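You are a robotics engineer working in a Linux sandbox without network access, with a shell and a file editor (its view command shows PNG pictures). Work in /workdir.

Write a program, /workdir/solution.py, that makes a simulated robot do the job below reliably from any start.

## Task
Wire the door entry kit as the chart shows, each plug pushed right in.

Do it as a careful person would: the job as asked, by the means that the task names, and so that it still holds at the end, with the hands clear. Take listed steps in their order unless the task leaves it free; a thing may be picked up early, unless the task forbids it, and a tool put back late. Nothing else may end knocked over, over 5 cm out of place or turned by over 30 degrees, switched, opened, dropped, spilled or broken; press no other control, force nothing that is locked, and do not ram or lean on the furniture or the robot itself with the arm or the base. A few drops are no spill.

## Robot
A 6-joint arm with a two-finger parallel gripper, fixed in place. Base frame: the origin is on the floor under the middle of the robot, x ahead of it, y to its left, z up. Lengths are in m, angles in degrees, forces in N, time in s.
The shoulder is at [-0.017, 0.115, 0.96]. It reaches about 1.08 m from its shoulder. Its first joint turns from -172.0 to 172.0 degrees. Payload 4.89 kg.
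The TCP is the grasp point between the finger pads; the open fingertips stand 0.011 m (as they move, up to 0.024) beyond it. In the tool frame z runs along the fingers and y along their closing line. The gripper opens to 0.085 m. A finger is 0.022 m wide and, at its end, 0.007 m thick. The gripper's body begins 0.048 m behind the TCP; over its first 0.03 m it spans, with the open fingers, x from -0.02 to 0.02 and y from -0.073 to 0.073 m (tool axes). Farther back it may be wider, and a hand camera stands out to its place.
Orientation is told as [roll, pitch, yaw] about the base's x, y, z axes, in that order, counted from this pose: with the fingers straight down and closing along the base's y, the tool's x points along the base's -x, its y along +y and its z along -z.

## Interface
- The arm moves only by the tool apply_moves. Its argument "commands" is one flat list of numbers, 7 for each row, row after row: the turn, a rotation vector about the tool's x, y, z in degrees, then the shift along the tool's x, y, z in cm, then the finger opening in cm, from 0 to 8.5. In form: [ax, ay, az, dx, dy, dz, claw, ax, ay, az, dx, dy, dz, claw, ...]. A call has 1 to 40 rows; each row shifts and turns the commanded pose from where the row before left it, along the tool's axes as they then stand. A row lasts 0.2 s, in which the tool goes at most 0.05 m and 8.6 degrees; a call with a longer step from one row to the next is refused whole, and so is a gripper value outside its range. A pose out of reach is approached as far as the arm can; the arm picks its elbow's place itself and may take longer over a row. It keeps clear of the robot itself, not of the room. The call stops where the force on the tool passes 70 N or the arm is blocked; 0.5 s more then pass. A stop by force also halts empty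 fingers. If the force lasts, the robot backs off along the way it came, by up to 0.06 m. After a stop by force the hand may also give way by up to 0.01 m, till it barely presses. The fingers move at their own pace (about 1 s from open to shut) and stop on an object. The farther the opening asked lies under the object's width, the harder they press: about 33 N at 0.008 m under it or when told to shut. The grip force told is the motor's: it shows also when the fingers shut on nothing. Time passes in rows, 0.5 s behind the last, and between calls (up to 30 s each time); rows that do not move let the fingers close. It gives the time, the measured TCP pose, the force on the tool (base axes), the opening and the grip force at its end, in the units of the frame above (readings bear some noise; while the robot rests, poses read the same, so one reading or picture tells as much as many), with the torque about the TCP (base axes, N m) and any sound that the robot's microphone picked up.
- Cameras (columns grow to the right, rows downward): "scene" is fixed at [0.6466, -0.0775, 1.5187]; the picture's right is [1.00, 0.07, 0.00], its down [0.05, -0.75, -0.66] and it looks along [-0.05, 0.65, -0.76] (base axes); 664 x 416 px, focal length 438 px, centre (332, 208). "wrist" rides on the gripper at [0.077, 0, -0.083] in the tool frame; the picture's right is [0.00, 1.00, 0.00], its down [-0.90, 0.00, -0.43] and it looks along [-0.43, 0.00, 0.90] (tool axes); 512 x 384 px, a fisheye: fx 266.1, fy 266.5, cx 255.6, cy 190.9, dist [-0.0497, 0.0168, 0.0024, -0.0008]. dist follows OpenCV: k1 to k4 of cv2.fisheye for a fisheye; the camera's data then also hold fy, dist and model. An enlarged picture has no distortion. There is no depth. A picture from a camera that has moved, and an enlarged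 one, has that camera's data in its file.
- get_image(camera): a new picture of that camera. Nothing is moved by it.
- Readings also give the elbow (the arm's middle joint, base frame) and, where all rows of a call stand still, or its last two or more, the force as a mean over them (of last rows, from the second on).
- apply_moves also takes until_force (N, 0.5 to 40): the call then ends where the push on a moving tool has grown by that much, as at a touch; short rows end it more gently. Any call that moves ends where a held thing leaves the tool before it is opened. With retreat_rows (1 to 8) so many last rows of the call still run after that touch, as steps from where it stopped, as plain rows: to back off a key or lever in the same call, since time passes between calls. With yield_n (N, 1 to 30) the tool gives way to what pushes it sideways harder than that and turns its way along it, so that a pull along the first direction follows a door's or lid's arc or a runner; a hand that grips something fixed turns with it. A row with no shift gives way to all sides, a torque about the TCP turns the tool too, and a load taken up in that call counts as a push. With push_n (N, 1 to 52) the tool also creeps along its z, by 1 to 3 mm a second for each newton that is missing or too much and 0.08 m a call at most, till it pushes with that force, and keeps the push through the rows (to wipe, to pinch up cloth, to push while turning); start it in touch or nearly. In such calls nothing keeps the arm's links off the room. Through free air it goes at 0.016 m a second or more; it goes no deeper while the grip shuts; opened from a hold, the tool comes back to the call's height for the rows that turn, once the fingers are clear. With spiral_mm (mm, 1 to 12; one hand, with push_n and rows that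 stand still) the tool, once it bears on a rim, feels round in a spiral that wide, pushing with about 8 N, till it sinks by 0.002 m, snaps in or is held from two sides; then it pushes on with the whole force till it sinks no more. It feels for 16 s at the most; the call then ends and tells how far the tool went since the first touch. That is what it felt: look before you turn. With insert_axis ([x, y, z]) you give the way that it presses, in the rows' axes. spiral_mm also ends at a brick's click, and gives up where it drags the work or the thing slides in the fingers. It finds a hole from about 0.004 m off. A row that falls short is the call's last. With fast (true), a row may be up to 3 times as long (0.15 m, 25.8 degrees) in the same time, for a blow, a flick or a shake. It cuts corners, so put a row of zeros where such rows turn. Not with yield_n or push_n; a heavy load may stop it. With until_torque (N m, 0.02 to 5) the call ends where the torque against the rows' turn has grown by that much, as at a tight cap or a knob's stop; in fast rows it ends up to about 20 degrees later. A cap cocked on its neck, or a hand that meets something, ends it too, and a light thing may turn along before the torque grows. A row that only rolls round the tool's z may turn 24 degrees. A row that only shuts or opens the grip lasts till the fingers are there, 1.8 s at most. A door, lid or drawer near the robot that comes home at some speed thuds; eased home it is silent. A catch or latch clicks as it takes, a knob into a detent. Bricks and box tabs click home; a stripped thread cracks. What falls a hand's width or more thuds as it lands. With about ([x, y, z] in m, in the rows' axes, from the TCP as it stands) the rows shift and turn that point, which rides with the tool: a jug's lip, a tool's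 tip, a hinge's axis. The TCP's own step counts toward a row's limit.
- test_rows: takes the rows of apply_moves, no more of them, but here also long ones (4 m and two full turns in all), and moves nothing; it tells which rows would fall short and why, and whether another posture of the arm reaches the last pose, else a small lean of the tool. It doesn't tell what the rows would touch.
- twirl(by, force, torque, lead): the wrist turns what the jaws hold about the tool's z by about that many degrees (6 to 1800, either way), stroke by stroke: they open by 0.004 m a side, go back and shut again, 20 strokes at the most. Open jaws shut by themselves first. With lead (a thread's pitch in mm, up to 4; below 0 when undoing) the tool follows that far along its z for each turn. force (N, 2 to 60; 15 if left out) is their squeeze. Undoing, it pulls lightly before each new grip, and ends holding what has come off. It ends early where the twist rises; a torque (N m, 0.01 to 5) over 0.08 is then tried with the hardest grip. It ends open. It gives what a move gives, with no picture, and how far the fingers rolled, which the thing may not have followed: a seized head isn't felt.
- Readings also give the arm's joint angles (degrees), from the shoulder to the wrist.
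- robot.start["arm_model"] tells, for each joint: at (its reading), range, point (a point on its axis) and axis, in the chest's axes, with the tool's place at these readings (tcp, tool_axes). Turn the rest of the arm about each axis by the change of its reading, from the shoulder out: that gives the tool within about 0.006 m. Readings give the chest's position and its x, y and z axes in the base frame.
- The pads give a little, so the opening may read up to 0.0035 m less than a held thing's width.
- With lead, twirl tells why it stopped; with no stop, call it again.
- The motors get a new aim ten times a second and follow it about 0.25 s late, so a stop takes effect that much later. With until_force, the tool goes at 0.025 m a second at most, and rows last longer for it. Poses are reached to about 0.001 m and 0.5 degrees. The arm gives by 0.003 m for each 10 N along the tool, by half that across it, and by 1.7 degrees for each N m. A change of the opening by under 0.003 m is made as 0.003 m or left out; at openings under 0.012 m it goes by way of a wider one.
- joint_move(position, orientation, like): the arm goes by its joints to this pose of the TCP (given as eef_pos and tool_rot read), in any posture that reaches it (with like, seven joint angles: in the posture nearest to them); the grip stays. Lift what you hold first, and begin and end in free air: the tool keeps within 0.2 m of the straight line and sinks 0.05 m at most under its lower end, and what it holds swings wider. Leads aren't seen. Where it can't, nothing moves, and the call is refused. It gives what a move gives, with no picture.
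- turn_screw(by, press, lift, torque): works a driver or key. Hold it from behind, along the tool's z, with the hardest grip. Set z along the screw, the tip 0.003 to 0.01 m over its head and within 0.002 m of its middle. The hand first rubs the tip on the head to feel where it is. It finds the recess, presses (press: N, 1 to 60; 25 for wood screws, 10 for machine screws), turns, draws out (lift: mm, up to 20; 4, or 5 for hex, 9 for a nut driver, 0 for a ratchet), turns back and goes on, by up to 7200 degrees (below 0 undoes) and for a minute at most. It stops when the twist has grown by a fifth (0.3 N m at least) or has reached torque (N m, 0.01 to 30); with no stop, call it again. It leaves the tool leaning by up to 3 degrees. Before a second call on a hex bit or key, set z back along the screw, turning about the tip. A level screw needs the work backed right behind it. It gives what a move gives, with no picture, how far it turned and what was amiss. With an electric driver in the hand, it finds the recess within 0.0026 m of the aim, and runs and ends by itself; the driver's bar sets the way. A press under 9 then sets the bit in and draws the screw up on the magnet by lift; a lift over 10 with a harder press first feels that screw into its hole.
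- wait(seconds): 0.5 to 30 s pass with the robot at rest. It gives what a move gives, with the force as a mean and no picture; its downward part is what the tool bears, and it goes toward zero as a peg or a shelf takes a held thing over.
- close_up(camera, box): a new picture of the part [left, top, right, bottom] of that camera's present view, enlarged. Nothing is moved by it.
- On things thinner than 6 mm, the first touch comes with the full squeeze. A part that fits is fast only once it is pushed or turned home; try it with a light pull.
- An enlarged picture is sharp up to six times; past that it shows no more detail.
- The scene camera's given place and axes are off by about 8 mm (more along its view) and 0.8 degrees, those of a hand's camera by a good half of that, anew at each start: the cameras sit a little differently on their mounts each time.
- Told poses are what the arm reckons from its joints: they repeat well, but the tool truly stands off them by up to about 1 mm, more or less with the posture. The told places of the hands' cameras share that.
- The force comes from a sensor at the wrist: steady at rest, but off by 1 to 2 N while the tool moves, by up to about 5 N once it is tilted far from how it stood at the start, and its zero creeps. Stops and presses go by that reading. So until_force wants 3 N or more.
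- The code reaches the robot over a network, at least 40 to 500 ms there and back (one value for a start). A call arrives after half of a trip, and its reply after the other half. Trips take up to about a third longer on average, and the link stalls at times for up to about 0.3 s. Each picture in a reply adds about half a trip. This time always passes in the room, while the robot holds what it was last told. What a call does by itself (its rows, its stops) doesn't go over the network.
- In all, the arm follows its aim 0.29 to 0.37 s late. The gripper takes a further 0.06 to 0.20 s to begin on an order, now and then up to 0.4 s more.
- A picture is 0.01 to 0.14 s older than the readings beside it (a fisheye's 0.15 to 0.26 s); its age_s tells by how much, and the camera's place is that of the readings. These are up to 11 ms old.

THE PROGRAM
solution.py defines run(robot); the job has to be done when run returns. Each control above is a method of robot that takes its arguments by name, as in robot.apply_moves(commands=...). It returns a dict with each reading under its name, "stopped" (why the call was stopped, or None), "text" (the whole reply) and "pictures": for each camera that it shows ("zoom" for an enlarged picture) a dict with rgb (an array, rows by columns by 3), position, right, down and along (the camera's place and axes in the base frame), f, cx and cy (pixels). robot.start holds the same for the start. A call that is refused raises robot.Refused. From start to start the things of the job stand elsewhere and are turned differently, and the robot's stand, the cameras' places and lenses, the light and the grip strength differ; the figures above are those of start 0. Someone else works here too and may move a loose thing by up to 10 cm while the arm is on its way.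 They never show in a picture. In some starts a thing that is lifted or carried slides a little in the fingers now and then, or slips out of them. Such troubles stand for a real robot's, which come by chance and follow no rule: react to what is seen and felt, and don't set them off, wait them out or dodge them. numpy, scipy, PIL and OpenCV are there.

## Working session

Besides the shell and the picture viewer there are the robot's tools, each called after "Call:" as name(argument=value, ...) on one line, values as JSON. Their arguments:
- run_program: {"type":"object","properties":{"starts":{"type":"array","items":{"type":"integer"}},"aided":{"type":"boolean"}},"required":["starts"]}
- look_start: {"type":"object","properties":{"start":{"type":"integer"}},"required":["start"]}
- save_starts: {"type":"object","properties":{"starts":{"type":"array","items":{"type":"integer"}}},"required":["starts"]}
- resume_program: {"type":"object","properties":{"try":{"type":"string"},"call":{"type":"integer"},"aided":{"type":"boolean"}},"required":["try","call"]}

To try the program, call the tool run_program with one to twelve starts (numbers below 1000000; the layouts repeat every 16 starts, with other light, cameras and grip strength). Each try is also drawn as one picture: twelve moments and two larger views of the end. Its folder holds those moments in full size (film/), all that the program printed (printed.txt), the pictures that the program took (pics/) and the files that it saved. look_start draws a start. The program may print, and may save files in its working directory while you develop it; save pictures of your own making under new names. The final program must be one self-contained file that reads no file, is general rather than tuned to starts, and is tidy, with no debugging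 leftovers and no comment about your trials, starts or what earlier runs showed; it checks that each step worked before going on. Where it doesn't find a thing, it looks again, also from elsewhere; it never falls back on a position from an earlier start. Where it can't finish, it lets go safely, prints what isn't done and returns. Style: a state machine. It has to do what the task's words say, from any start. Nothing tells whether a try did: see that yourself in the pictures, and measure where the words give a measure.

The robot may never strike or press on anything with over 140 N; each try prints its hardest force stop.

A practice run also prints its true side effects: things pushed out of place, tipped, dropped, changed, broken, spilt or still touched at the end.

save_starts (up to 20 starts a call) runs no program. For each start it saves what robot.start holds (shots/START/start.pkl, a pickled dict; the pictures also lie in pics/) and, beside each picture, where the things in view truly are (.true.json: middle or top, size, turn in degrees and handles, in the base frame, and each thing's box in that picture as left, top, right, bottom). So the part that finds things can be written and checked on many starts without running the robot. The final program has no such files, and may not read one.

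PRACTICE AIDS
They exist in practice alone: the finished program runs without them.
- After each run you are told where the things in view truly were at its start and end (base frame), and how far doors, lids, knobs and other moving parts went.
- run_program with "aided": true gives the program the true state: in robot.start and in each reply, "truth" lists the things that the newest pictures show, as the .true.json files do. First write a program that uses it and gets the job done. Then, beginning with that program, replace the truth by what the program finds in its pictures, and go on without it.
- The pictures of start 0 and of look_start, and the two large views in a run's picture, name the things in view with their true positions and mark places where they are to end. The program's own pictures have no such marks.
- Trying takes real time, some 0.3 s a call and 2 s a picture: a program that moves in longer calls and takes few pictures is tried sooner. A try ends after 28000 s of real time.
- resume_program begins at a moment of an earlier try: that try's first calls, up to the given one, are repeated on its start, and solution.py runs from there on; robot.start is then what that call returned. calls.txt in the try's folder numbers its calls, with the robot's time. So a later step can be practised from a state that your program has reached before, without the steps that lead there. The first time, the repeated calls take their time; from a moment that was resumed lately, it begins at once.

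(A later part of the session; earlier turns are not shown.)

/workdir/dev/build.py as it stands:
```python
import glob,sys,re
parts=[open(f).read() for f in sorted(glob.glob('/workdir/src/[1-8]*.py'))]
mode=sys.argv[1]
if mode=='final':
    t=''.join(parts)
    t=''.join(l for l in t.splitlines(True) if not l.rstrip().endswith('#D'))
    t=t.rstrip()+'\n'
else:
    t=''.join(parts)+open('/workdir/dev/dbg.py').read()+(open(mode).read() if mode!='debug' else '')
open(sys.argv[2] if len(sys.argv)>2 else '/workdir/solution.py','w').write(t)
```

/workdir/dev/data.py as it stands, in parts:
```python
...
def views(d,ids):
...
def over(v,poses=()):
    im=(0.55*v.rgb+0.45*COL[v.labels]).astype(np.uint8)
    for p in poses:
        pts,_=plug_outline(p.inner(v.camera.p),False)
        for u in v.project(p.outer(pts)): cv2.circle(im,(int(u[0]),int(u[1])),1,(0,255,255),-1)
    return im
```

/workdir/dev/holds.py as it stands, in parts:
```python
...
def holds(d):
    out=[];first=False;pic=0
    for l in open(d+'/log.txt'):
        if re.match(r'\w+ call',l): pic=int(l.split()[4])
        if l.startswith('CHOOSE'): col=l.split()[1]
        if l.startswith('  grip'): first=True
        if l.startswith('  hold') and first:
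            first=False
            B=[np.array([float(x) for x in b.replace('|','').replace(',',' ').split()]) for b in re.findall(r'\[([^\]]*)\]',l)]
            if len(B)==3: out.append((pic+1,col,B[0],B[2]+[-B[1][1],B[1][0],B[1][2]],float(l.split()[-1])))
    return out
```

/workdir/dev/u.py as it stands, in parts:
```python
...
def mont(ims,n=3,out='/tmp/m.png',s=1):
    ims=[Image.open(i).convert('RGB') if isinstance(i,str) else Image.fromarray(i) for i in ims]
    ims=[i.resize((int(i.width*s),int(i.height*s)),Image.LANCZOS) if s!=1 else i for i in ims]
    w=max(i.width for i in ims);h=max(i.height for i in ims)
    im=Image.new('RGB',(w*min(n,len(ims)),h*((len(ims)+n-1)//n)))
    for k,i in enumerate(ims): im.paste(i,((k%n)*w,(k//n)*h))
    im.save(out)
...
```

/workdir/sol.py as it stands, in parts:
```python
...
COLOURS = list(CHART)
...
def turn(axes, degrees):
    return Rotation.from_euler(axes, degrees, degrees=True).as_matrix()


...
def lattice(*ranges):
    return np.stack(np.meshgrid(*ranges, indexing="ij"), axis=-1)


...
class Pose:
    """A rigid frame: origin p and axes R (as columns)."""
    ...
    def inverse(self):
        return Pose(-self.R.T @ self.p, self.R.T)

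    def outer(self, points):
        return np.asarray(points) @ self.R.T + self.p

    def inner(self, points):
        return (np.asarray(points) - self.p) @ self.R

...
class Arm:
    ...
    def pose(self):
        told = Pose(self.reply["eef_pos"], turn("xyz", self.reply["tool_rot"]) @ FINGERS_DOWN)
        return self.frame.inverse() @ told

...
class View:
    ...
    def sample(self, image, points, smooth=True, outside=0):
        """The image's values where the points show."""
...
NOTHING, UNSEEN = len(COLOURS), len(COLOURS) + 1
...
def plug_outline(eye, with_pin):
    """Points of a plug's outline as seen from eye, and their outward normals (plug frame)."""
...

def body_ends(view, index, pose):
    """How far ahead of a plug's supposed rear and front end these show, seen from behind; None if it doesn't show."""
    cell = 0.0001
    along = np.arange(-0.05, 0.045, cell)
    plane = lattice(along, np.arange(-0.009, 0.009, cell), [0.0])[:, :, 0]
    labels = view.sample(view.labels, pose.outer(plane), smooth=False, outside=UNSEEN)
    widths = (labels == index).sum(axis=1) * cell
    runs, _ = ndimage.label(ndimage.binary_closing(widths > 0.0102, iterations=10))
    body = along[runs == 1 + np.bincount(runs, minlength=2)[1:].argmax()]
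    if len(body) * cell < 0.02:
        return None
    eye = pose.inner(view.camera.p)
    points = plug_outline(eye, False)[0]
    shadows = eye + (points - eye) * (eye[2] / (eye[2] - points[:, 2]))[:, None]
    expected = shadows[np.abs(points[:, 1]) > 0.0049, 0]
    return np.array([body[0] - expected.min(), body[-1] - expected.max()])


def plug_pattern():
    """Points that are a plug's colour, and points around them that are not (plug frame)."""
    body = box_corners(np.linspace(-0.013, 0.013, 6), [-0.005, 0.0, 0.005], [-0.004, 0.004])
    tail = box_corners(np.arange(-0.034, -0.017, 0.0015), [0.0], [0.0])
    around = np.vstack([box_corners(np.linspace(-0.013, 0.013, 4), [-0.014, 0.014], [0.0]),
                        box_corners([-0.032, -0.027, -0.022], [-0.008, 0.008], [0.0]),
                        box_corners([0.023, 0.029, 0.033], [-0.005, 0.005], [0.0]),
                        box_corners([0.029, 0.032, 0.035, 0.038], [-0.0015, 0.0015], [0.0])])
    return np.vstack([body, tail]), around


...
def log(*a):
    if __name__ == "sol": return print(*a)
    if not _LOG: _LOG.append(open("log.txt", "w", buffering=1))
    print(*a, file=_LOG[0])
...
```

View /tmp/m.png

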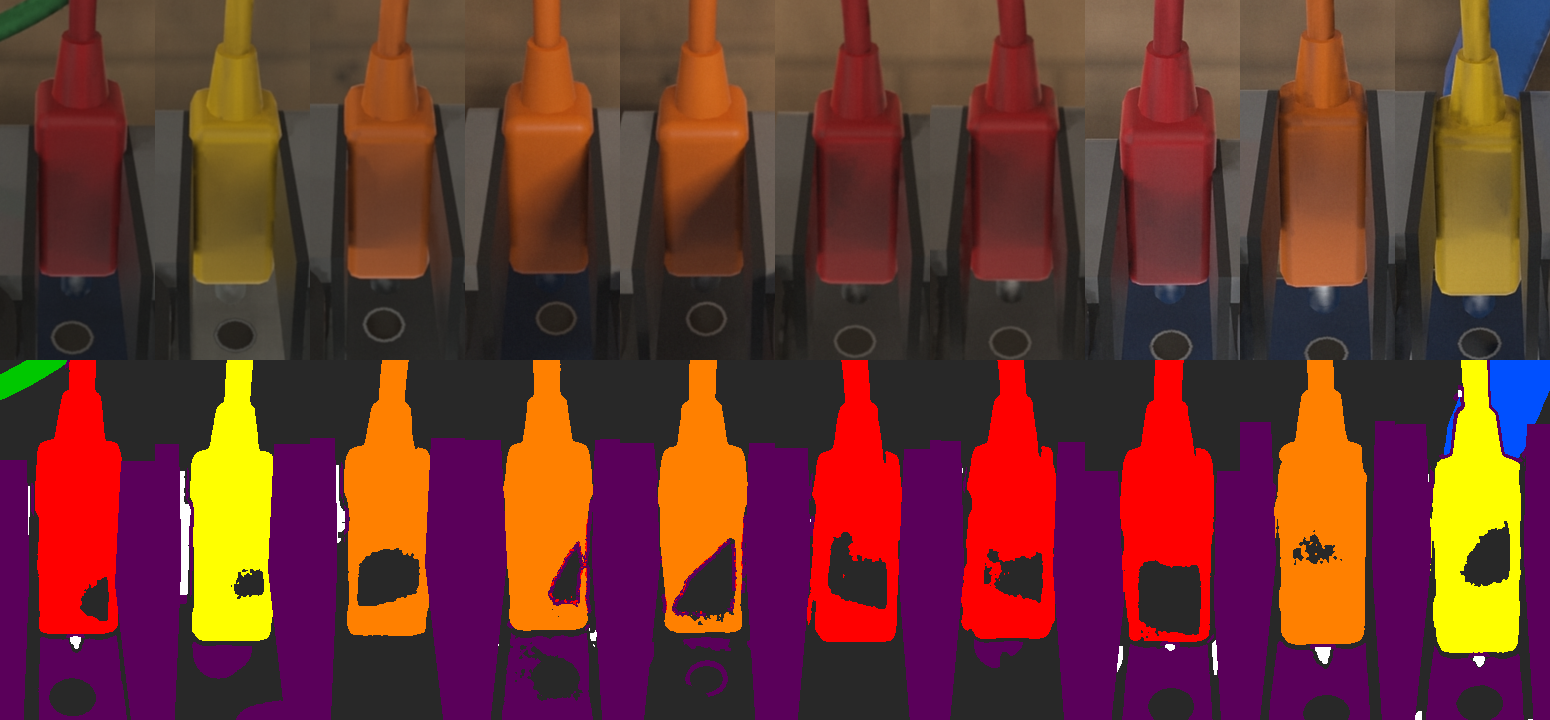

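```bash
cd /workdir && python3 - <<'E'
t=open('src/60_plug.py').read()
a=t.index('def body_ends');b=t.index('def plug_pattern')
t=t[:a]+'''def body_ends(view, index, pose):
    """How far ahead of where pose has them a plug's rear and front end show from behind; None if they don't."""
    cell = 0.0001
    along, across = np.arange(-0.05, 0.045, cell), np.arange(-0.0068, 0.0069, cell)
    plane = pose.outer(lattice(along, across, [0.0])[:, :, 0])
    own = view.sample(view.labels, plane, smooth=False, outside=UNSEEN) == index
    extent = np.where(own, across, -1).max(axis=1) - np.where(own, across, 1).min(axis=1)
    body = ndimage.binary_opening(extent > 0.01, np.ones(80))
    if not body.any():
        return None
    eye = pose.inner(view.camera.p)
    points = plug_outline(eye, False)[0]
    shadows = (eye + (points - eye) * (eye[2] / (eye[2] - points[:, 2]))[:, None])[np.abs(points[:, 1]) > 0.0044, 0]
    rear = along[body.argmax()] - shadows.min()
    beside_pin = view.sample(view.rgb.astype(np.float32), plane)[:, np.abs(np.abs(across) - 0.0038) < 0.001]
    change = np.linalg.norm(ndimage.gaussian_filter1d(beside_pin.mean(axis=1), 4, axis=0, order=1), axis=1)
    offsets = along - shadows.max()
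    return np.array([rear, offsets[(change * (np.abs(offsets - rear) < 0.004)).argmax()]])


'''+t[b:]
open('src/60_plug.py','w').write(t)
E
python3 dev/build.py debug sol.py; python3 - <<'E'
from dev.holds import *
from dev.data import *
for s in (0,1,3,13):
    d='runs/010_start%d'%s;R=[]
    for h in holds(d):
        v=views(d,[h[0]])[0]
        P=Pose(h[2][:3]/1000,turn('ZYX',h[2][3:]))
        e=body_ends(v,COLOURS.index(h[1]),P)
        R.append([*(e*1000 if e is not None else (99,99)),h[3][1],h[3][2]])
    R=np.array(R);r=R[:,:2].mean(1)-R[:,2]-0.75*R[:,3];print(s,np.median(R,0).round(1),'len',np.percentile(R[:,1]-R[:,0],[0,10,50,90,100]).round(1),'vs truth',r.mean().round(2),r.std().round(2))
for s,ids in ((0,[20,32,44,56,68,98,110,122,134,146,158]),(13,[20,32,43,54,75,87,99,111,123,135,147,159,171,183])):
    d='runs/008_start%d'%s;L=open(d+'/log.txt').read().splitlines();pic=0;out=[]
    for l in L:
        if re.match(r'\w+ call',l): pic=int(l.split()[4])
        if l.startswith('CHOOSE'): col=l.split()[1]
        if l.startswith('  hold0') and pic+2 in ids:
            b=np.array([float(x) for x in re.findall(r'\[([^\]]*)\]',l)[0].replace('|','').split()]);P=Pose(b[:3]/1000,turn('ZYX',b[3:]))
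            a,c=views(d,[pic+2,pic+3]);i=COLOURS.index(col)
            out.append(((body_ends(c,i,c.hand@a.hand.inverse()@P)-body_ends(a,i,P))*1000).round(1).tolist())
    print(out)
E
```

```text
0 [0.4 1.7 0.9 0.5] len [-1.3  0.9  1.3  3.2  3.9] vs truth -0.41 1.01
1 [-0.1  0.4  0.3 -1.4] len [-1.7 -0.7  0.6  2.3  3. ] vs truth 0.71 0.58
3 [-1.   0.8  0.7  0.7] len [-0.5 -0.1  1.7  2.8  3.1] vs truth -1.02 0.55
13 [-1.   0.2 -0.8 -0.4] len [-0.2  0.2  1.3  2.4  2.8] vs truth 0.8 0.54
[[0.1, 0.5], [-0.6, -3.3], [0.1, 0.7], [-0.1, 0.2], [0.4, 0.3], [1.0, 2.1], [-0.0, -0.3], [0.3, 0.3], [0.2, -0.2], [0.2, 0.3], [-0.2, -0.2]]
[[0.1, 0.2], [0.4, 0.3], [-0.3, -0.4], [-0.1, -0.2], [-0.2, -0.3], [-0.2, 0.3], [-0.5, 0.1], [-0.3, 0.2], [-0.5, 0.3], [-0.1, -0.0], [-6.5, -7.9], [0.2, 0.3], [-0.1, -0.5], [0.2, 0.2]]
```

```bash
cd /workdir && python3 - <<'E'
from dev.data import *
A=[];B=[]
for s,ids in ((0,[32,98]),(13,[147])):
    d='runs/008_start%d'%s;L=open(d+'/log.txt').read().splitlines();pic=0
    for l in L:
        if re.match(r'\w+ call',l): pic=int(l.split()[4])
        if l.startswith('CHOOSE'): col=l.split()[1]
        if l.startswith('  hold0') and pic+2 in ids:
            b=np.array([float(x) for x in re.findall(r'\[([^\]]*)\]',l)[0].replace('|','').split()]);P=Pose(b[:3]/1000,turn('ZYX',b[3:]))
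            a,c=views(d,[pic+2,pic+3]);i=COLOURS.index(col)
            for v in (a,c):
                Q=v.hand@a.hand.inverse()@P;print(body_ends(v,i,Q)*1000)
                A.append(np.ascontiguousarray(v.rgb[20:380,170:345]));B.append(np.ascontiguousarray(over(v,[Q])[20:380,170:345]))
mont(A+B,6,s=1)
E
```

```text
Traceback (most recent call last):
  File "<stdin>", line 6, in <module>
NameError: name 're' is not defined. Did you forget to import 're'?
```

```bash
cd /workdir && echo "import re" >> dev/data.py && python3 - <<'E'
from dev.data import *
A=[];B=[]
for s,ids in ((0,[32,98]),(13,[147])):
    d='runs/008_start%d'%s;L=open(d+'/log.txt').read().splitlines();pic=0
    for l in L:
        if re.match(r'\w+ call',l): pic=int(l.split()[4])
        if l.startswith('CHOOSE'): col=l.split()[1]
        if l.startswith('  hold0') and pic+2 in ids:
            b=np.array([float(x) for x in re.findall(r'\[([^\]]*)\]',l)[0].replace('|','').split()]);P=Pose(b[:3]/1000,turn('ZYX',b[3:]))
            a,c=views(d,[pic+2,pic+3]);i=COLOURS.index(col)
            for v in (a,c):
                Q=v.hand@a.hand.inverse()@P;print(body_ends(v,i,Q)*1000)
                A.append(np.ascontiguousarray(v.rgb[20:380,170:345]));B.append(np.ascontiguousarray(over(v,[Q])[20:380,170:345]))
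mont(A+B,6,s=1)
E
```

```text
[-0.87299855  1.07421895]
[-1.45926587 -2.22579157]
[-2.39569454 -1.74640091]
[-1.43886213  0.35035779]
[5.96829445 7.6861052 ]
[-0.52152985 -0.217918  ]
```

View /tmp/m.png

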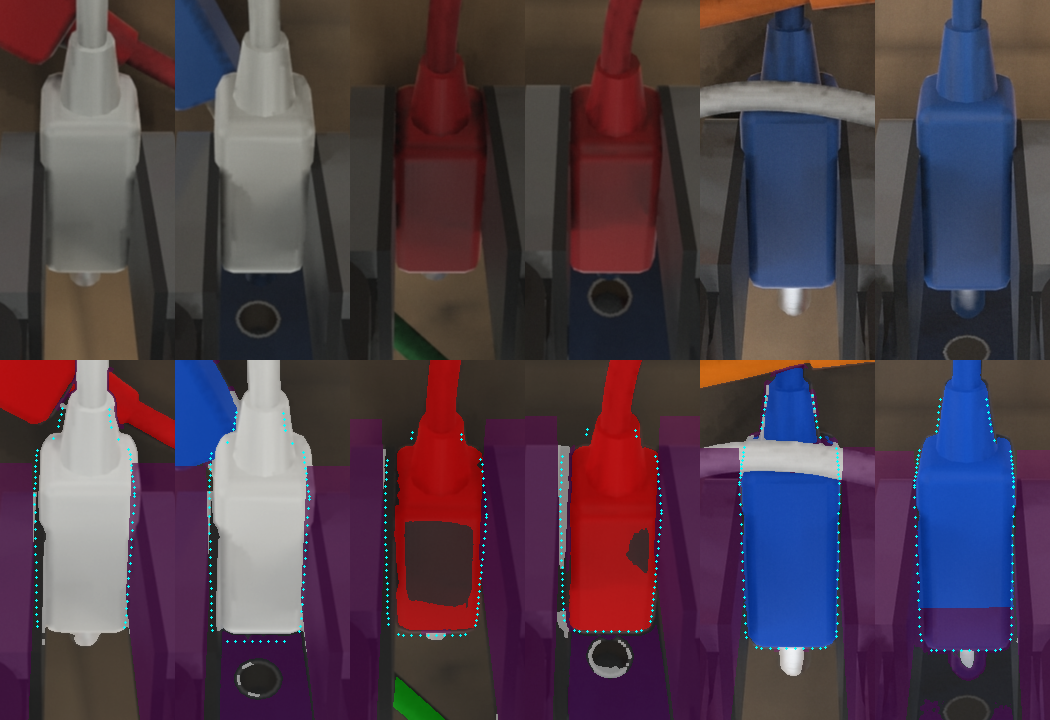

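```bash
cd /workdir && wc -l src/*.py && cat src/10_head.py src/20_arm.py src/30_cam.py
```

```text
  109 src/10_head.py
  103 src/20_arm.py
   69 src/30_cam.py
  150 src/40_kit.py
   79 src/50_label.py
  174 src/60_plug.py
   28 src/65_cord.py
   49 src/70_plan.py
  150 src/75_grasp.py
  474 src/80_job.py
 1385 total
"""Wires the door entry kit: each coloured lead from its unit to its controller port."""
import itertools

import cv2
import numpy as np
from scipy import ndimage
from scipy.optimize import least_squares, minimize
from scipy.sparse import coo_matrix
from scipy.sparse.csgraph import dijkstra
from scipy.spatial import cKDTree
from scipy.spatial.transform import Rotation

# The kit's wiring chart: lead colour -> the two sockets that it joins.
CHART = {
    "red": ("POWER", "port 1"),
    "blue": ("READER", "port 3"),
    "green": ("KEYPAD", "port 4"),
    "yellow": ("EXIT", "port 2"),
    "orange": ("STRIKE", "port 5"),
    "white": ("SOUNDER", "port 6"),
}
COLOURS = list(CHART)

# The kit's own frame: origin on the table under the middle of the controller's front face,
# x along the row to the right, y into the sockets, z up. Lengths in m.
SOCKET_X = {
    "POWER": -0.300, "READER": -0.226, "KEYPAD": -0.156,
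    "port 1": -0.090, "port 2": -0.054, "port 3": -0.018,
    "port 4": 0.018, "port 5": 0.054, "port 6": 0.090,
    "EXIT": 0.158, "STRIKE": 0.228, "SOUNDER": 0.300,
}
SOCKET_Z = 0.0338
BOARD_TOP = 0.013
UNIT_TOP = 0.0513

# A plug's own frame: origin in the middle of its square body, x toward the pin.
BODY_HALF = np.array([0.0155, 0.007, 0.007])
BODY_ROUNDING = 0.0025
PLUG_END = 0.026
PIN_RADIUS = 0.0028
CORD_RADIUS = 0.0022
CORD_LENGTH = 0.34

# The hand, in the tool's frame.
CAMERA_AT = np.array([0.077, 0.0, -0.083])
FINGER_TIP = 0.024
FINGER_HALF_WIDTH = 0.011
FINGER_THICKNESS = 0.007

UP = np.array([0.0, 0.0, 1.0])
FINGERS_DOWN = np.diag([-1.0, 1.0, -1.0])


# ---------------------------------------------------------------- geometry

def turn(axes, degrees):
    return Rotation.from_euler(axes, degrees, degrees=True).as_matrix()


def wrap(degrees):
    return (degrees + 180.0) % 360.0 - 180.0


def heading(vector):
    return np.degrees(np.arctan2(vector[1], vector[0]))


def direction(yaw):
    return np.array([np.cos(np.radians(yaw)), np.sin(np.radians(yaw)), 0.0])


def hand_axes(yaw, lean):
    """Tool axes facing yaw, camera at the back, with the fingertips swung ahead by lean."""
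    return turn("ZY", [yaw, -lean]) @ FINGERS_DOWN


def lattice(*ranges):
    return np.stack(np.meshgrid(*ranges, indexing="ij"), axis=-1)


def box_corners(x, y, z):
    return lattice(x, y, z).reshape(-1, 3)


class Pose:
    """A rigid frame: origin p and axes R (as columns)."""

    def __init__(self, p, R):
        self.p, self.R = np.array(p, float), np.array(R, float)

    def __matmul__(self, other):
        return Pose(self.p + self.R @ other.p, self.R @ other.R)

    def inverse(self):
        return Pose(-self.R.T @ self.p, self.R.T)

    def outer(self, points):
        return np.asarray(points) @ self.R.T + self.p

    def inner(self, points):
        return (np.asarray(points) - self.p) @ self.R

    def shifted(self, by):
        return Pose(self.p + by, self.R)

    def at_height(self, z):
        return Pose([self.p[0], self.p[1], z], self.R)


# ---------------------------------------------------------------- the arm

class Arm:
    """Moves the tool through poses given in a frame of the caller's choice."""

    def __init__(self, robot):
        self.robot = robot
        self.frame = Pose(np.zeros(3), np.eye(3))
        self.reply = robot.start
        self.base_aim = self.pose
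        self.opening = min(0.085, robot.start["gripper_width"])
        model = robot.start["arm_model"]
        chest = Pose(robot.start["chest position"], np.transpose(robot.start["chest axes"]))
        joints = chest.outer(model["point"])
        axes = np.array(model["axis"]) @ chest.R.T
        self.root = joints[0]
        self.span = np.linalg.norm(np.cross(np.diff(joints[2:5], axis=0), axes[1]), axis=1).sum()
        self.side_offset = axes[1] @ (joints[5] - joints[0])
        self.wrist_link, self.hand_link = np.abs(axes[5:7] @ (chest.outer(model["tcp"]) - joints[5]))

    @property
    def pose(self):
        told = Pose(self.reply["eef_pos"], turn("xyz", self.reply["tool_rot"]) @ FINGERS_DOWN)
        return self.frame.inverse() @ told

    @property
    def aim(self):
        return self.frame.inverse() @ self.base_aim

    @property
    def force(self):
        return np.array(self.reply.get("mean force", self.reply["ft_force"])) @ self.frame.R

    @property
    def width(self):
        return self.reply["gripper_width"]

    def bearing(self, point):
        """The yaw under which the arm's first joint sees a point."""
        return heading(np.asarray(point)[:2] - self.frame.inner(self.root)[:2])

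    def reaches(self, pose, spare=0.012):
        """Whether the elbow stays bent and the last joint within its range at this pose."""
        tool = self.frame @ pose
        wrist = tool.p - tool.R[:, 2] * self.hand_link - self.root
        radius = max(np.hypot(*wrist[:2]), 0.2)
        normal = direction(heading(wrist) - np.degrees(np.arcsin(self.side_offset / radius)) + 90)
        link = np.cross(tool.R[:, 2], normal)
        link /= np.linalg.norm(link)
        rest = wrist - link * self.wrist_link - normal * self.side_offset
        roll = np.degrees(np.arccos(np.clip(-tool.R[:, 0] @ link, -1, 1)))
        return np.linalg.norm(rest) < self.span - spare and roll < 168

    def _between(self, start, end, step):
        """Poses from start to end; the yaw goes the way round that the last joint allows."""
        yaws, tilts = [], []
        for pose in (start, end):
            ahead = self.bearing(pose.p) - 9
            yaws.append(ahead + wrap(heading(pose.R[:, 1]) - 90 - ahead))
            tilts.append(turn("z", -yaws[-1]) @ pose.R)
        tilt = Rotation.from_matrix(tilts[0].T @ tilts[1]).as_rotvec()
        angle = abs(yaws[1] - yaws[0]) + np.degrees(np.linalg.norm(tilt))
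        count = int(max(1, np.ceil(np.linalg.norm(end.p - start.p) / step), np.ceil(angle / 8.3)))
        return [Pose(start.p + s * (end.p - start.p),
                     turn("z", yaws[0] + s * (yaws[1] - yaws[0])) @ tilts[0]
                     @ Rotation.from_rotvec(s * tilt).as_matrix())
                for s in np.arange(1, count + 1) / count]

    def move(self, *waypoints, opening=None, step=0.045, rest=1, **options):
        """Goes through the waypoints and rests for some rows. False if the move was stopped."""
        if opening is not None:
            self.opening = opening
        path = [self.aim]
        for waypoint in waypoints:
            path += self._between(path[-1], waypoint, step)
        path += [path[-1]] * rest
        for first in range(0, len(path) - 1, 40):
            part = path[first:first + 41]
            rows = []
            for before, after in zip(part, part[1:]):
                change = before.inverse() @ after
                rows += [*Rotation.from_matrix(change.R).as_rotvec(degrees=True),
                         *(change.p * 100), self.opening * 100]
            self.reply = self.robot.apply_moves(commands=[round(float(x), 5) for x in rows], **options)
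            give = 0.008 + 0.0004 * np.linalg.norm(self.force)
            if self.reply["stopped"] or np.linalg.norm(self.pose.p - part[-1].p) > give:
                log("STOP", self.reply["stopped"], (self.pose.p - part[-1].p).round(4), self.force.round(1), self.reply["text"].split("chest axes")[1].split("\n")[1:])  #D
                self.base_aim = self.frame @ self.pose
                return False
            self.base_aim = self.frame @ part[-1]
        return True

    def settle(self, pose, tolerance=0.0005, **options):
        """Goes to a pose in free air, and corrects until the tool reads as being there."""
        self.move(pose, rest=3, **options)
        for _ in range(4):
            self.base_aim = self.frame @ self.pose
            if np.abs(self.pose.p - pose.p).max() < tolerance:
                return True
            self.move(pose, rest=2)
        return np.linalg.norm(self.pose.p - pose.p) < 0.002


# ---------------------------------------------------------------- pictures

class View:
    """A picture and its camera. mount corrects the camera's told place (shift, turn)."""

    def __init__(self, picture, frame=None, mount=np.zeros(6), hand=None, opening=0.085):
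        self.picture, self.hand, self.opening = picture, hand, opening
        self.rgb = np.ascontiguousarray(picture["rgb"])
        axes = np.transpose([picture["right"], picture["down"], picture["along"]])
        self.camera = Pose(picture["position"], axes) @ Pose(mount[:3], Rotation.from_rotvec(mount[3:]).as_matrix())
        if frame is not None:
            self.camera = frame.inverse() @ self.camera

    def project(self, points):
        """Pixel places of points; those behind the camera land far outside."""
        lens = self.picture
        local = self.camera.inner(points)
        if lens.get("model") == "fisheye":
            radius = np.hypot(local[..., 0], local[..., 1]) + 1e-12
            angle = np.arctan2(radius, local[..., 2])
            scale = angle * np.polyval([*lens["dist"][::-1], 1.0], angle ** 2) / radius
            scale = np.where(angle < 1.03, scale, 10 / radius)
        else:
            scale = 1 / np.maximum(local[..., 2], 1e-4)
        return np.stack([lens["cx"] + lens["f"] * scale * local[..., 0],
                         lens["cy"] + lens.get("fy", lens["f"]) * scale * local[..., 1]], axis=-1)

    def ray(self, column, row):
        lens = self.picture
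        flat = np.array([(column - lens["cx"]) / lens["f"], (row - lens["cy"]) / lens.get("fy", lens["f"])])
        if lens.get("model") == "fisheye":
            angle = radius = np.linalg.norm(flat) + 1e-12
            for _ in range(5):
                angle = radius / np.polyval([*lens["dist"][::-1], 1.0], angle ** 2)
            flat *= np.tan(angle) / radius
        return self.camera.R @ [*flat, 1.0]

    def sample(self, image, points, smooth=True, outside=0):
        """The image's values where the points show."""
        places = self.project(points).astype(np.float32)
        flat = places.reshape(-1, 2)
        table = np.pad(flat, ((0, -len(flat) % 256), (0, 0))).reshape(-1, 256, 2)
        values = cv2.remap(image, table, None, cv2.INTER_LINEAR if smooth else cv2.INTER_NEAREST,
                           borderValue=(outside,) * 4)
        return values.reshape(-1, *image.shape[2:])[:len(flat)].reshape(places.shape[:-1] + image.shape[2:])

    def cover(self, solids):
        """The pixels covered by convex solids, each given by its corners."""
        mask = np.zeros(self.rgb.shape[:2], np.uint8)
        for corners in solids:
            spans = (corners[None] - corners[:, None])[:, :, None] * np.linspace(0, 0.5, 4)[:, None]
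            places = self.project((corners[:, None, None] + spans).reshape(-1, 3))
            places = places[np.abs(places - 256).max(axis=1) < 1500]
            if len(places) > 2:
                cv2.fillConvexPoly(mask, cv2.convexHull(places.astype(np.int32)), 1)
        return mask > 0

    def hand_mask(self):
        """The pixels that the gripper covers."""
        gap = self.opening / 2
        tip = FINGER_TIP + 0.0015 - 0.013 * (self.opening / 0.085) ** 3
        parts = [box_corners([-0.02, 0.02], [-0.04, 0.04], [-0.07, -0.046])]
        for side in (np.array([1, 1]), np.array([-1, -1])):
            parts.append(box_corners([-0.013, 0.013], side * [gap - 0.0005, gap + 0.009], [-0.03, tip]))
            parts.append(box_corners([-0.015, 0.015], side * [gap + 0.003, gap + 0.018], [-0.04, tip - 0.02]))
            parts.append(box_corners([-0.02, 0.02], side * [gap + 0.002, 0.075], [-0.07, tip - 0.04]))
        return self.cover([self.hand.outer(part) for part in parts])
```

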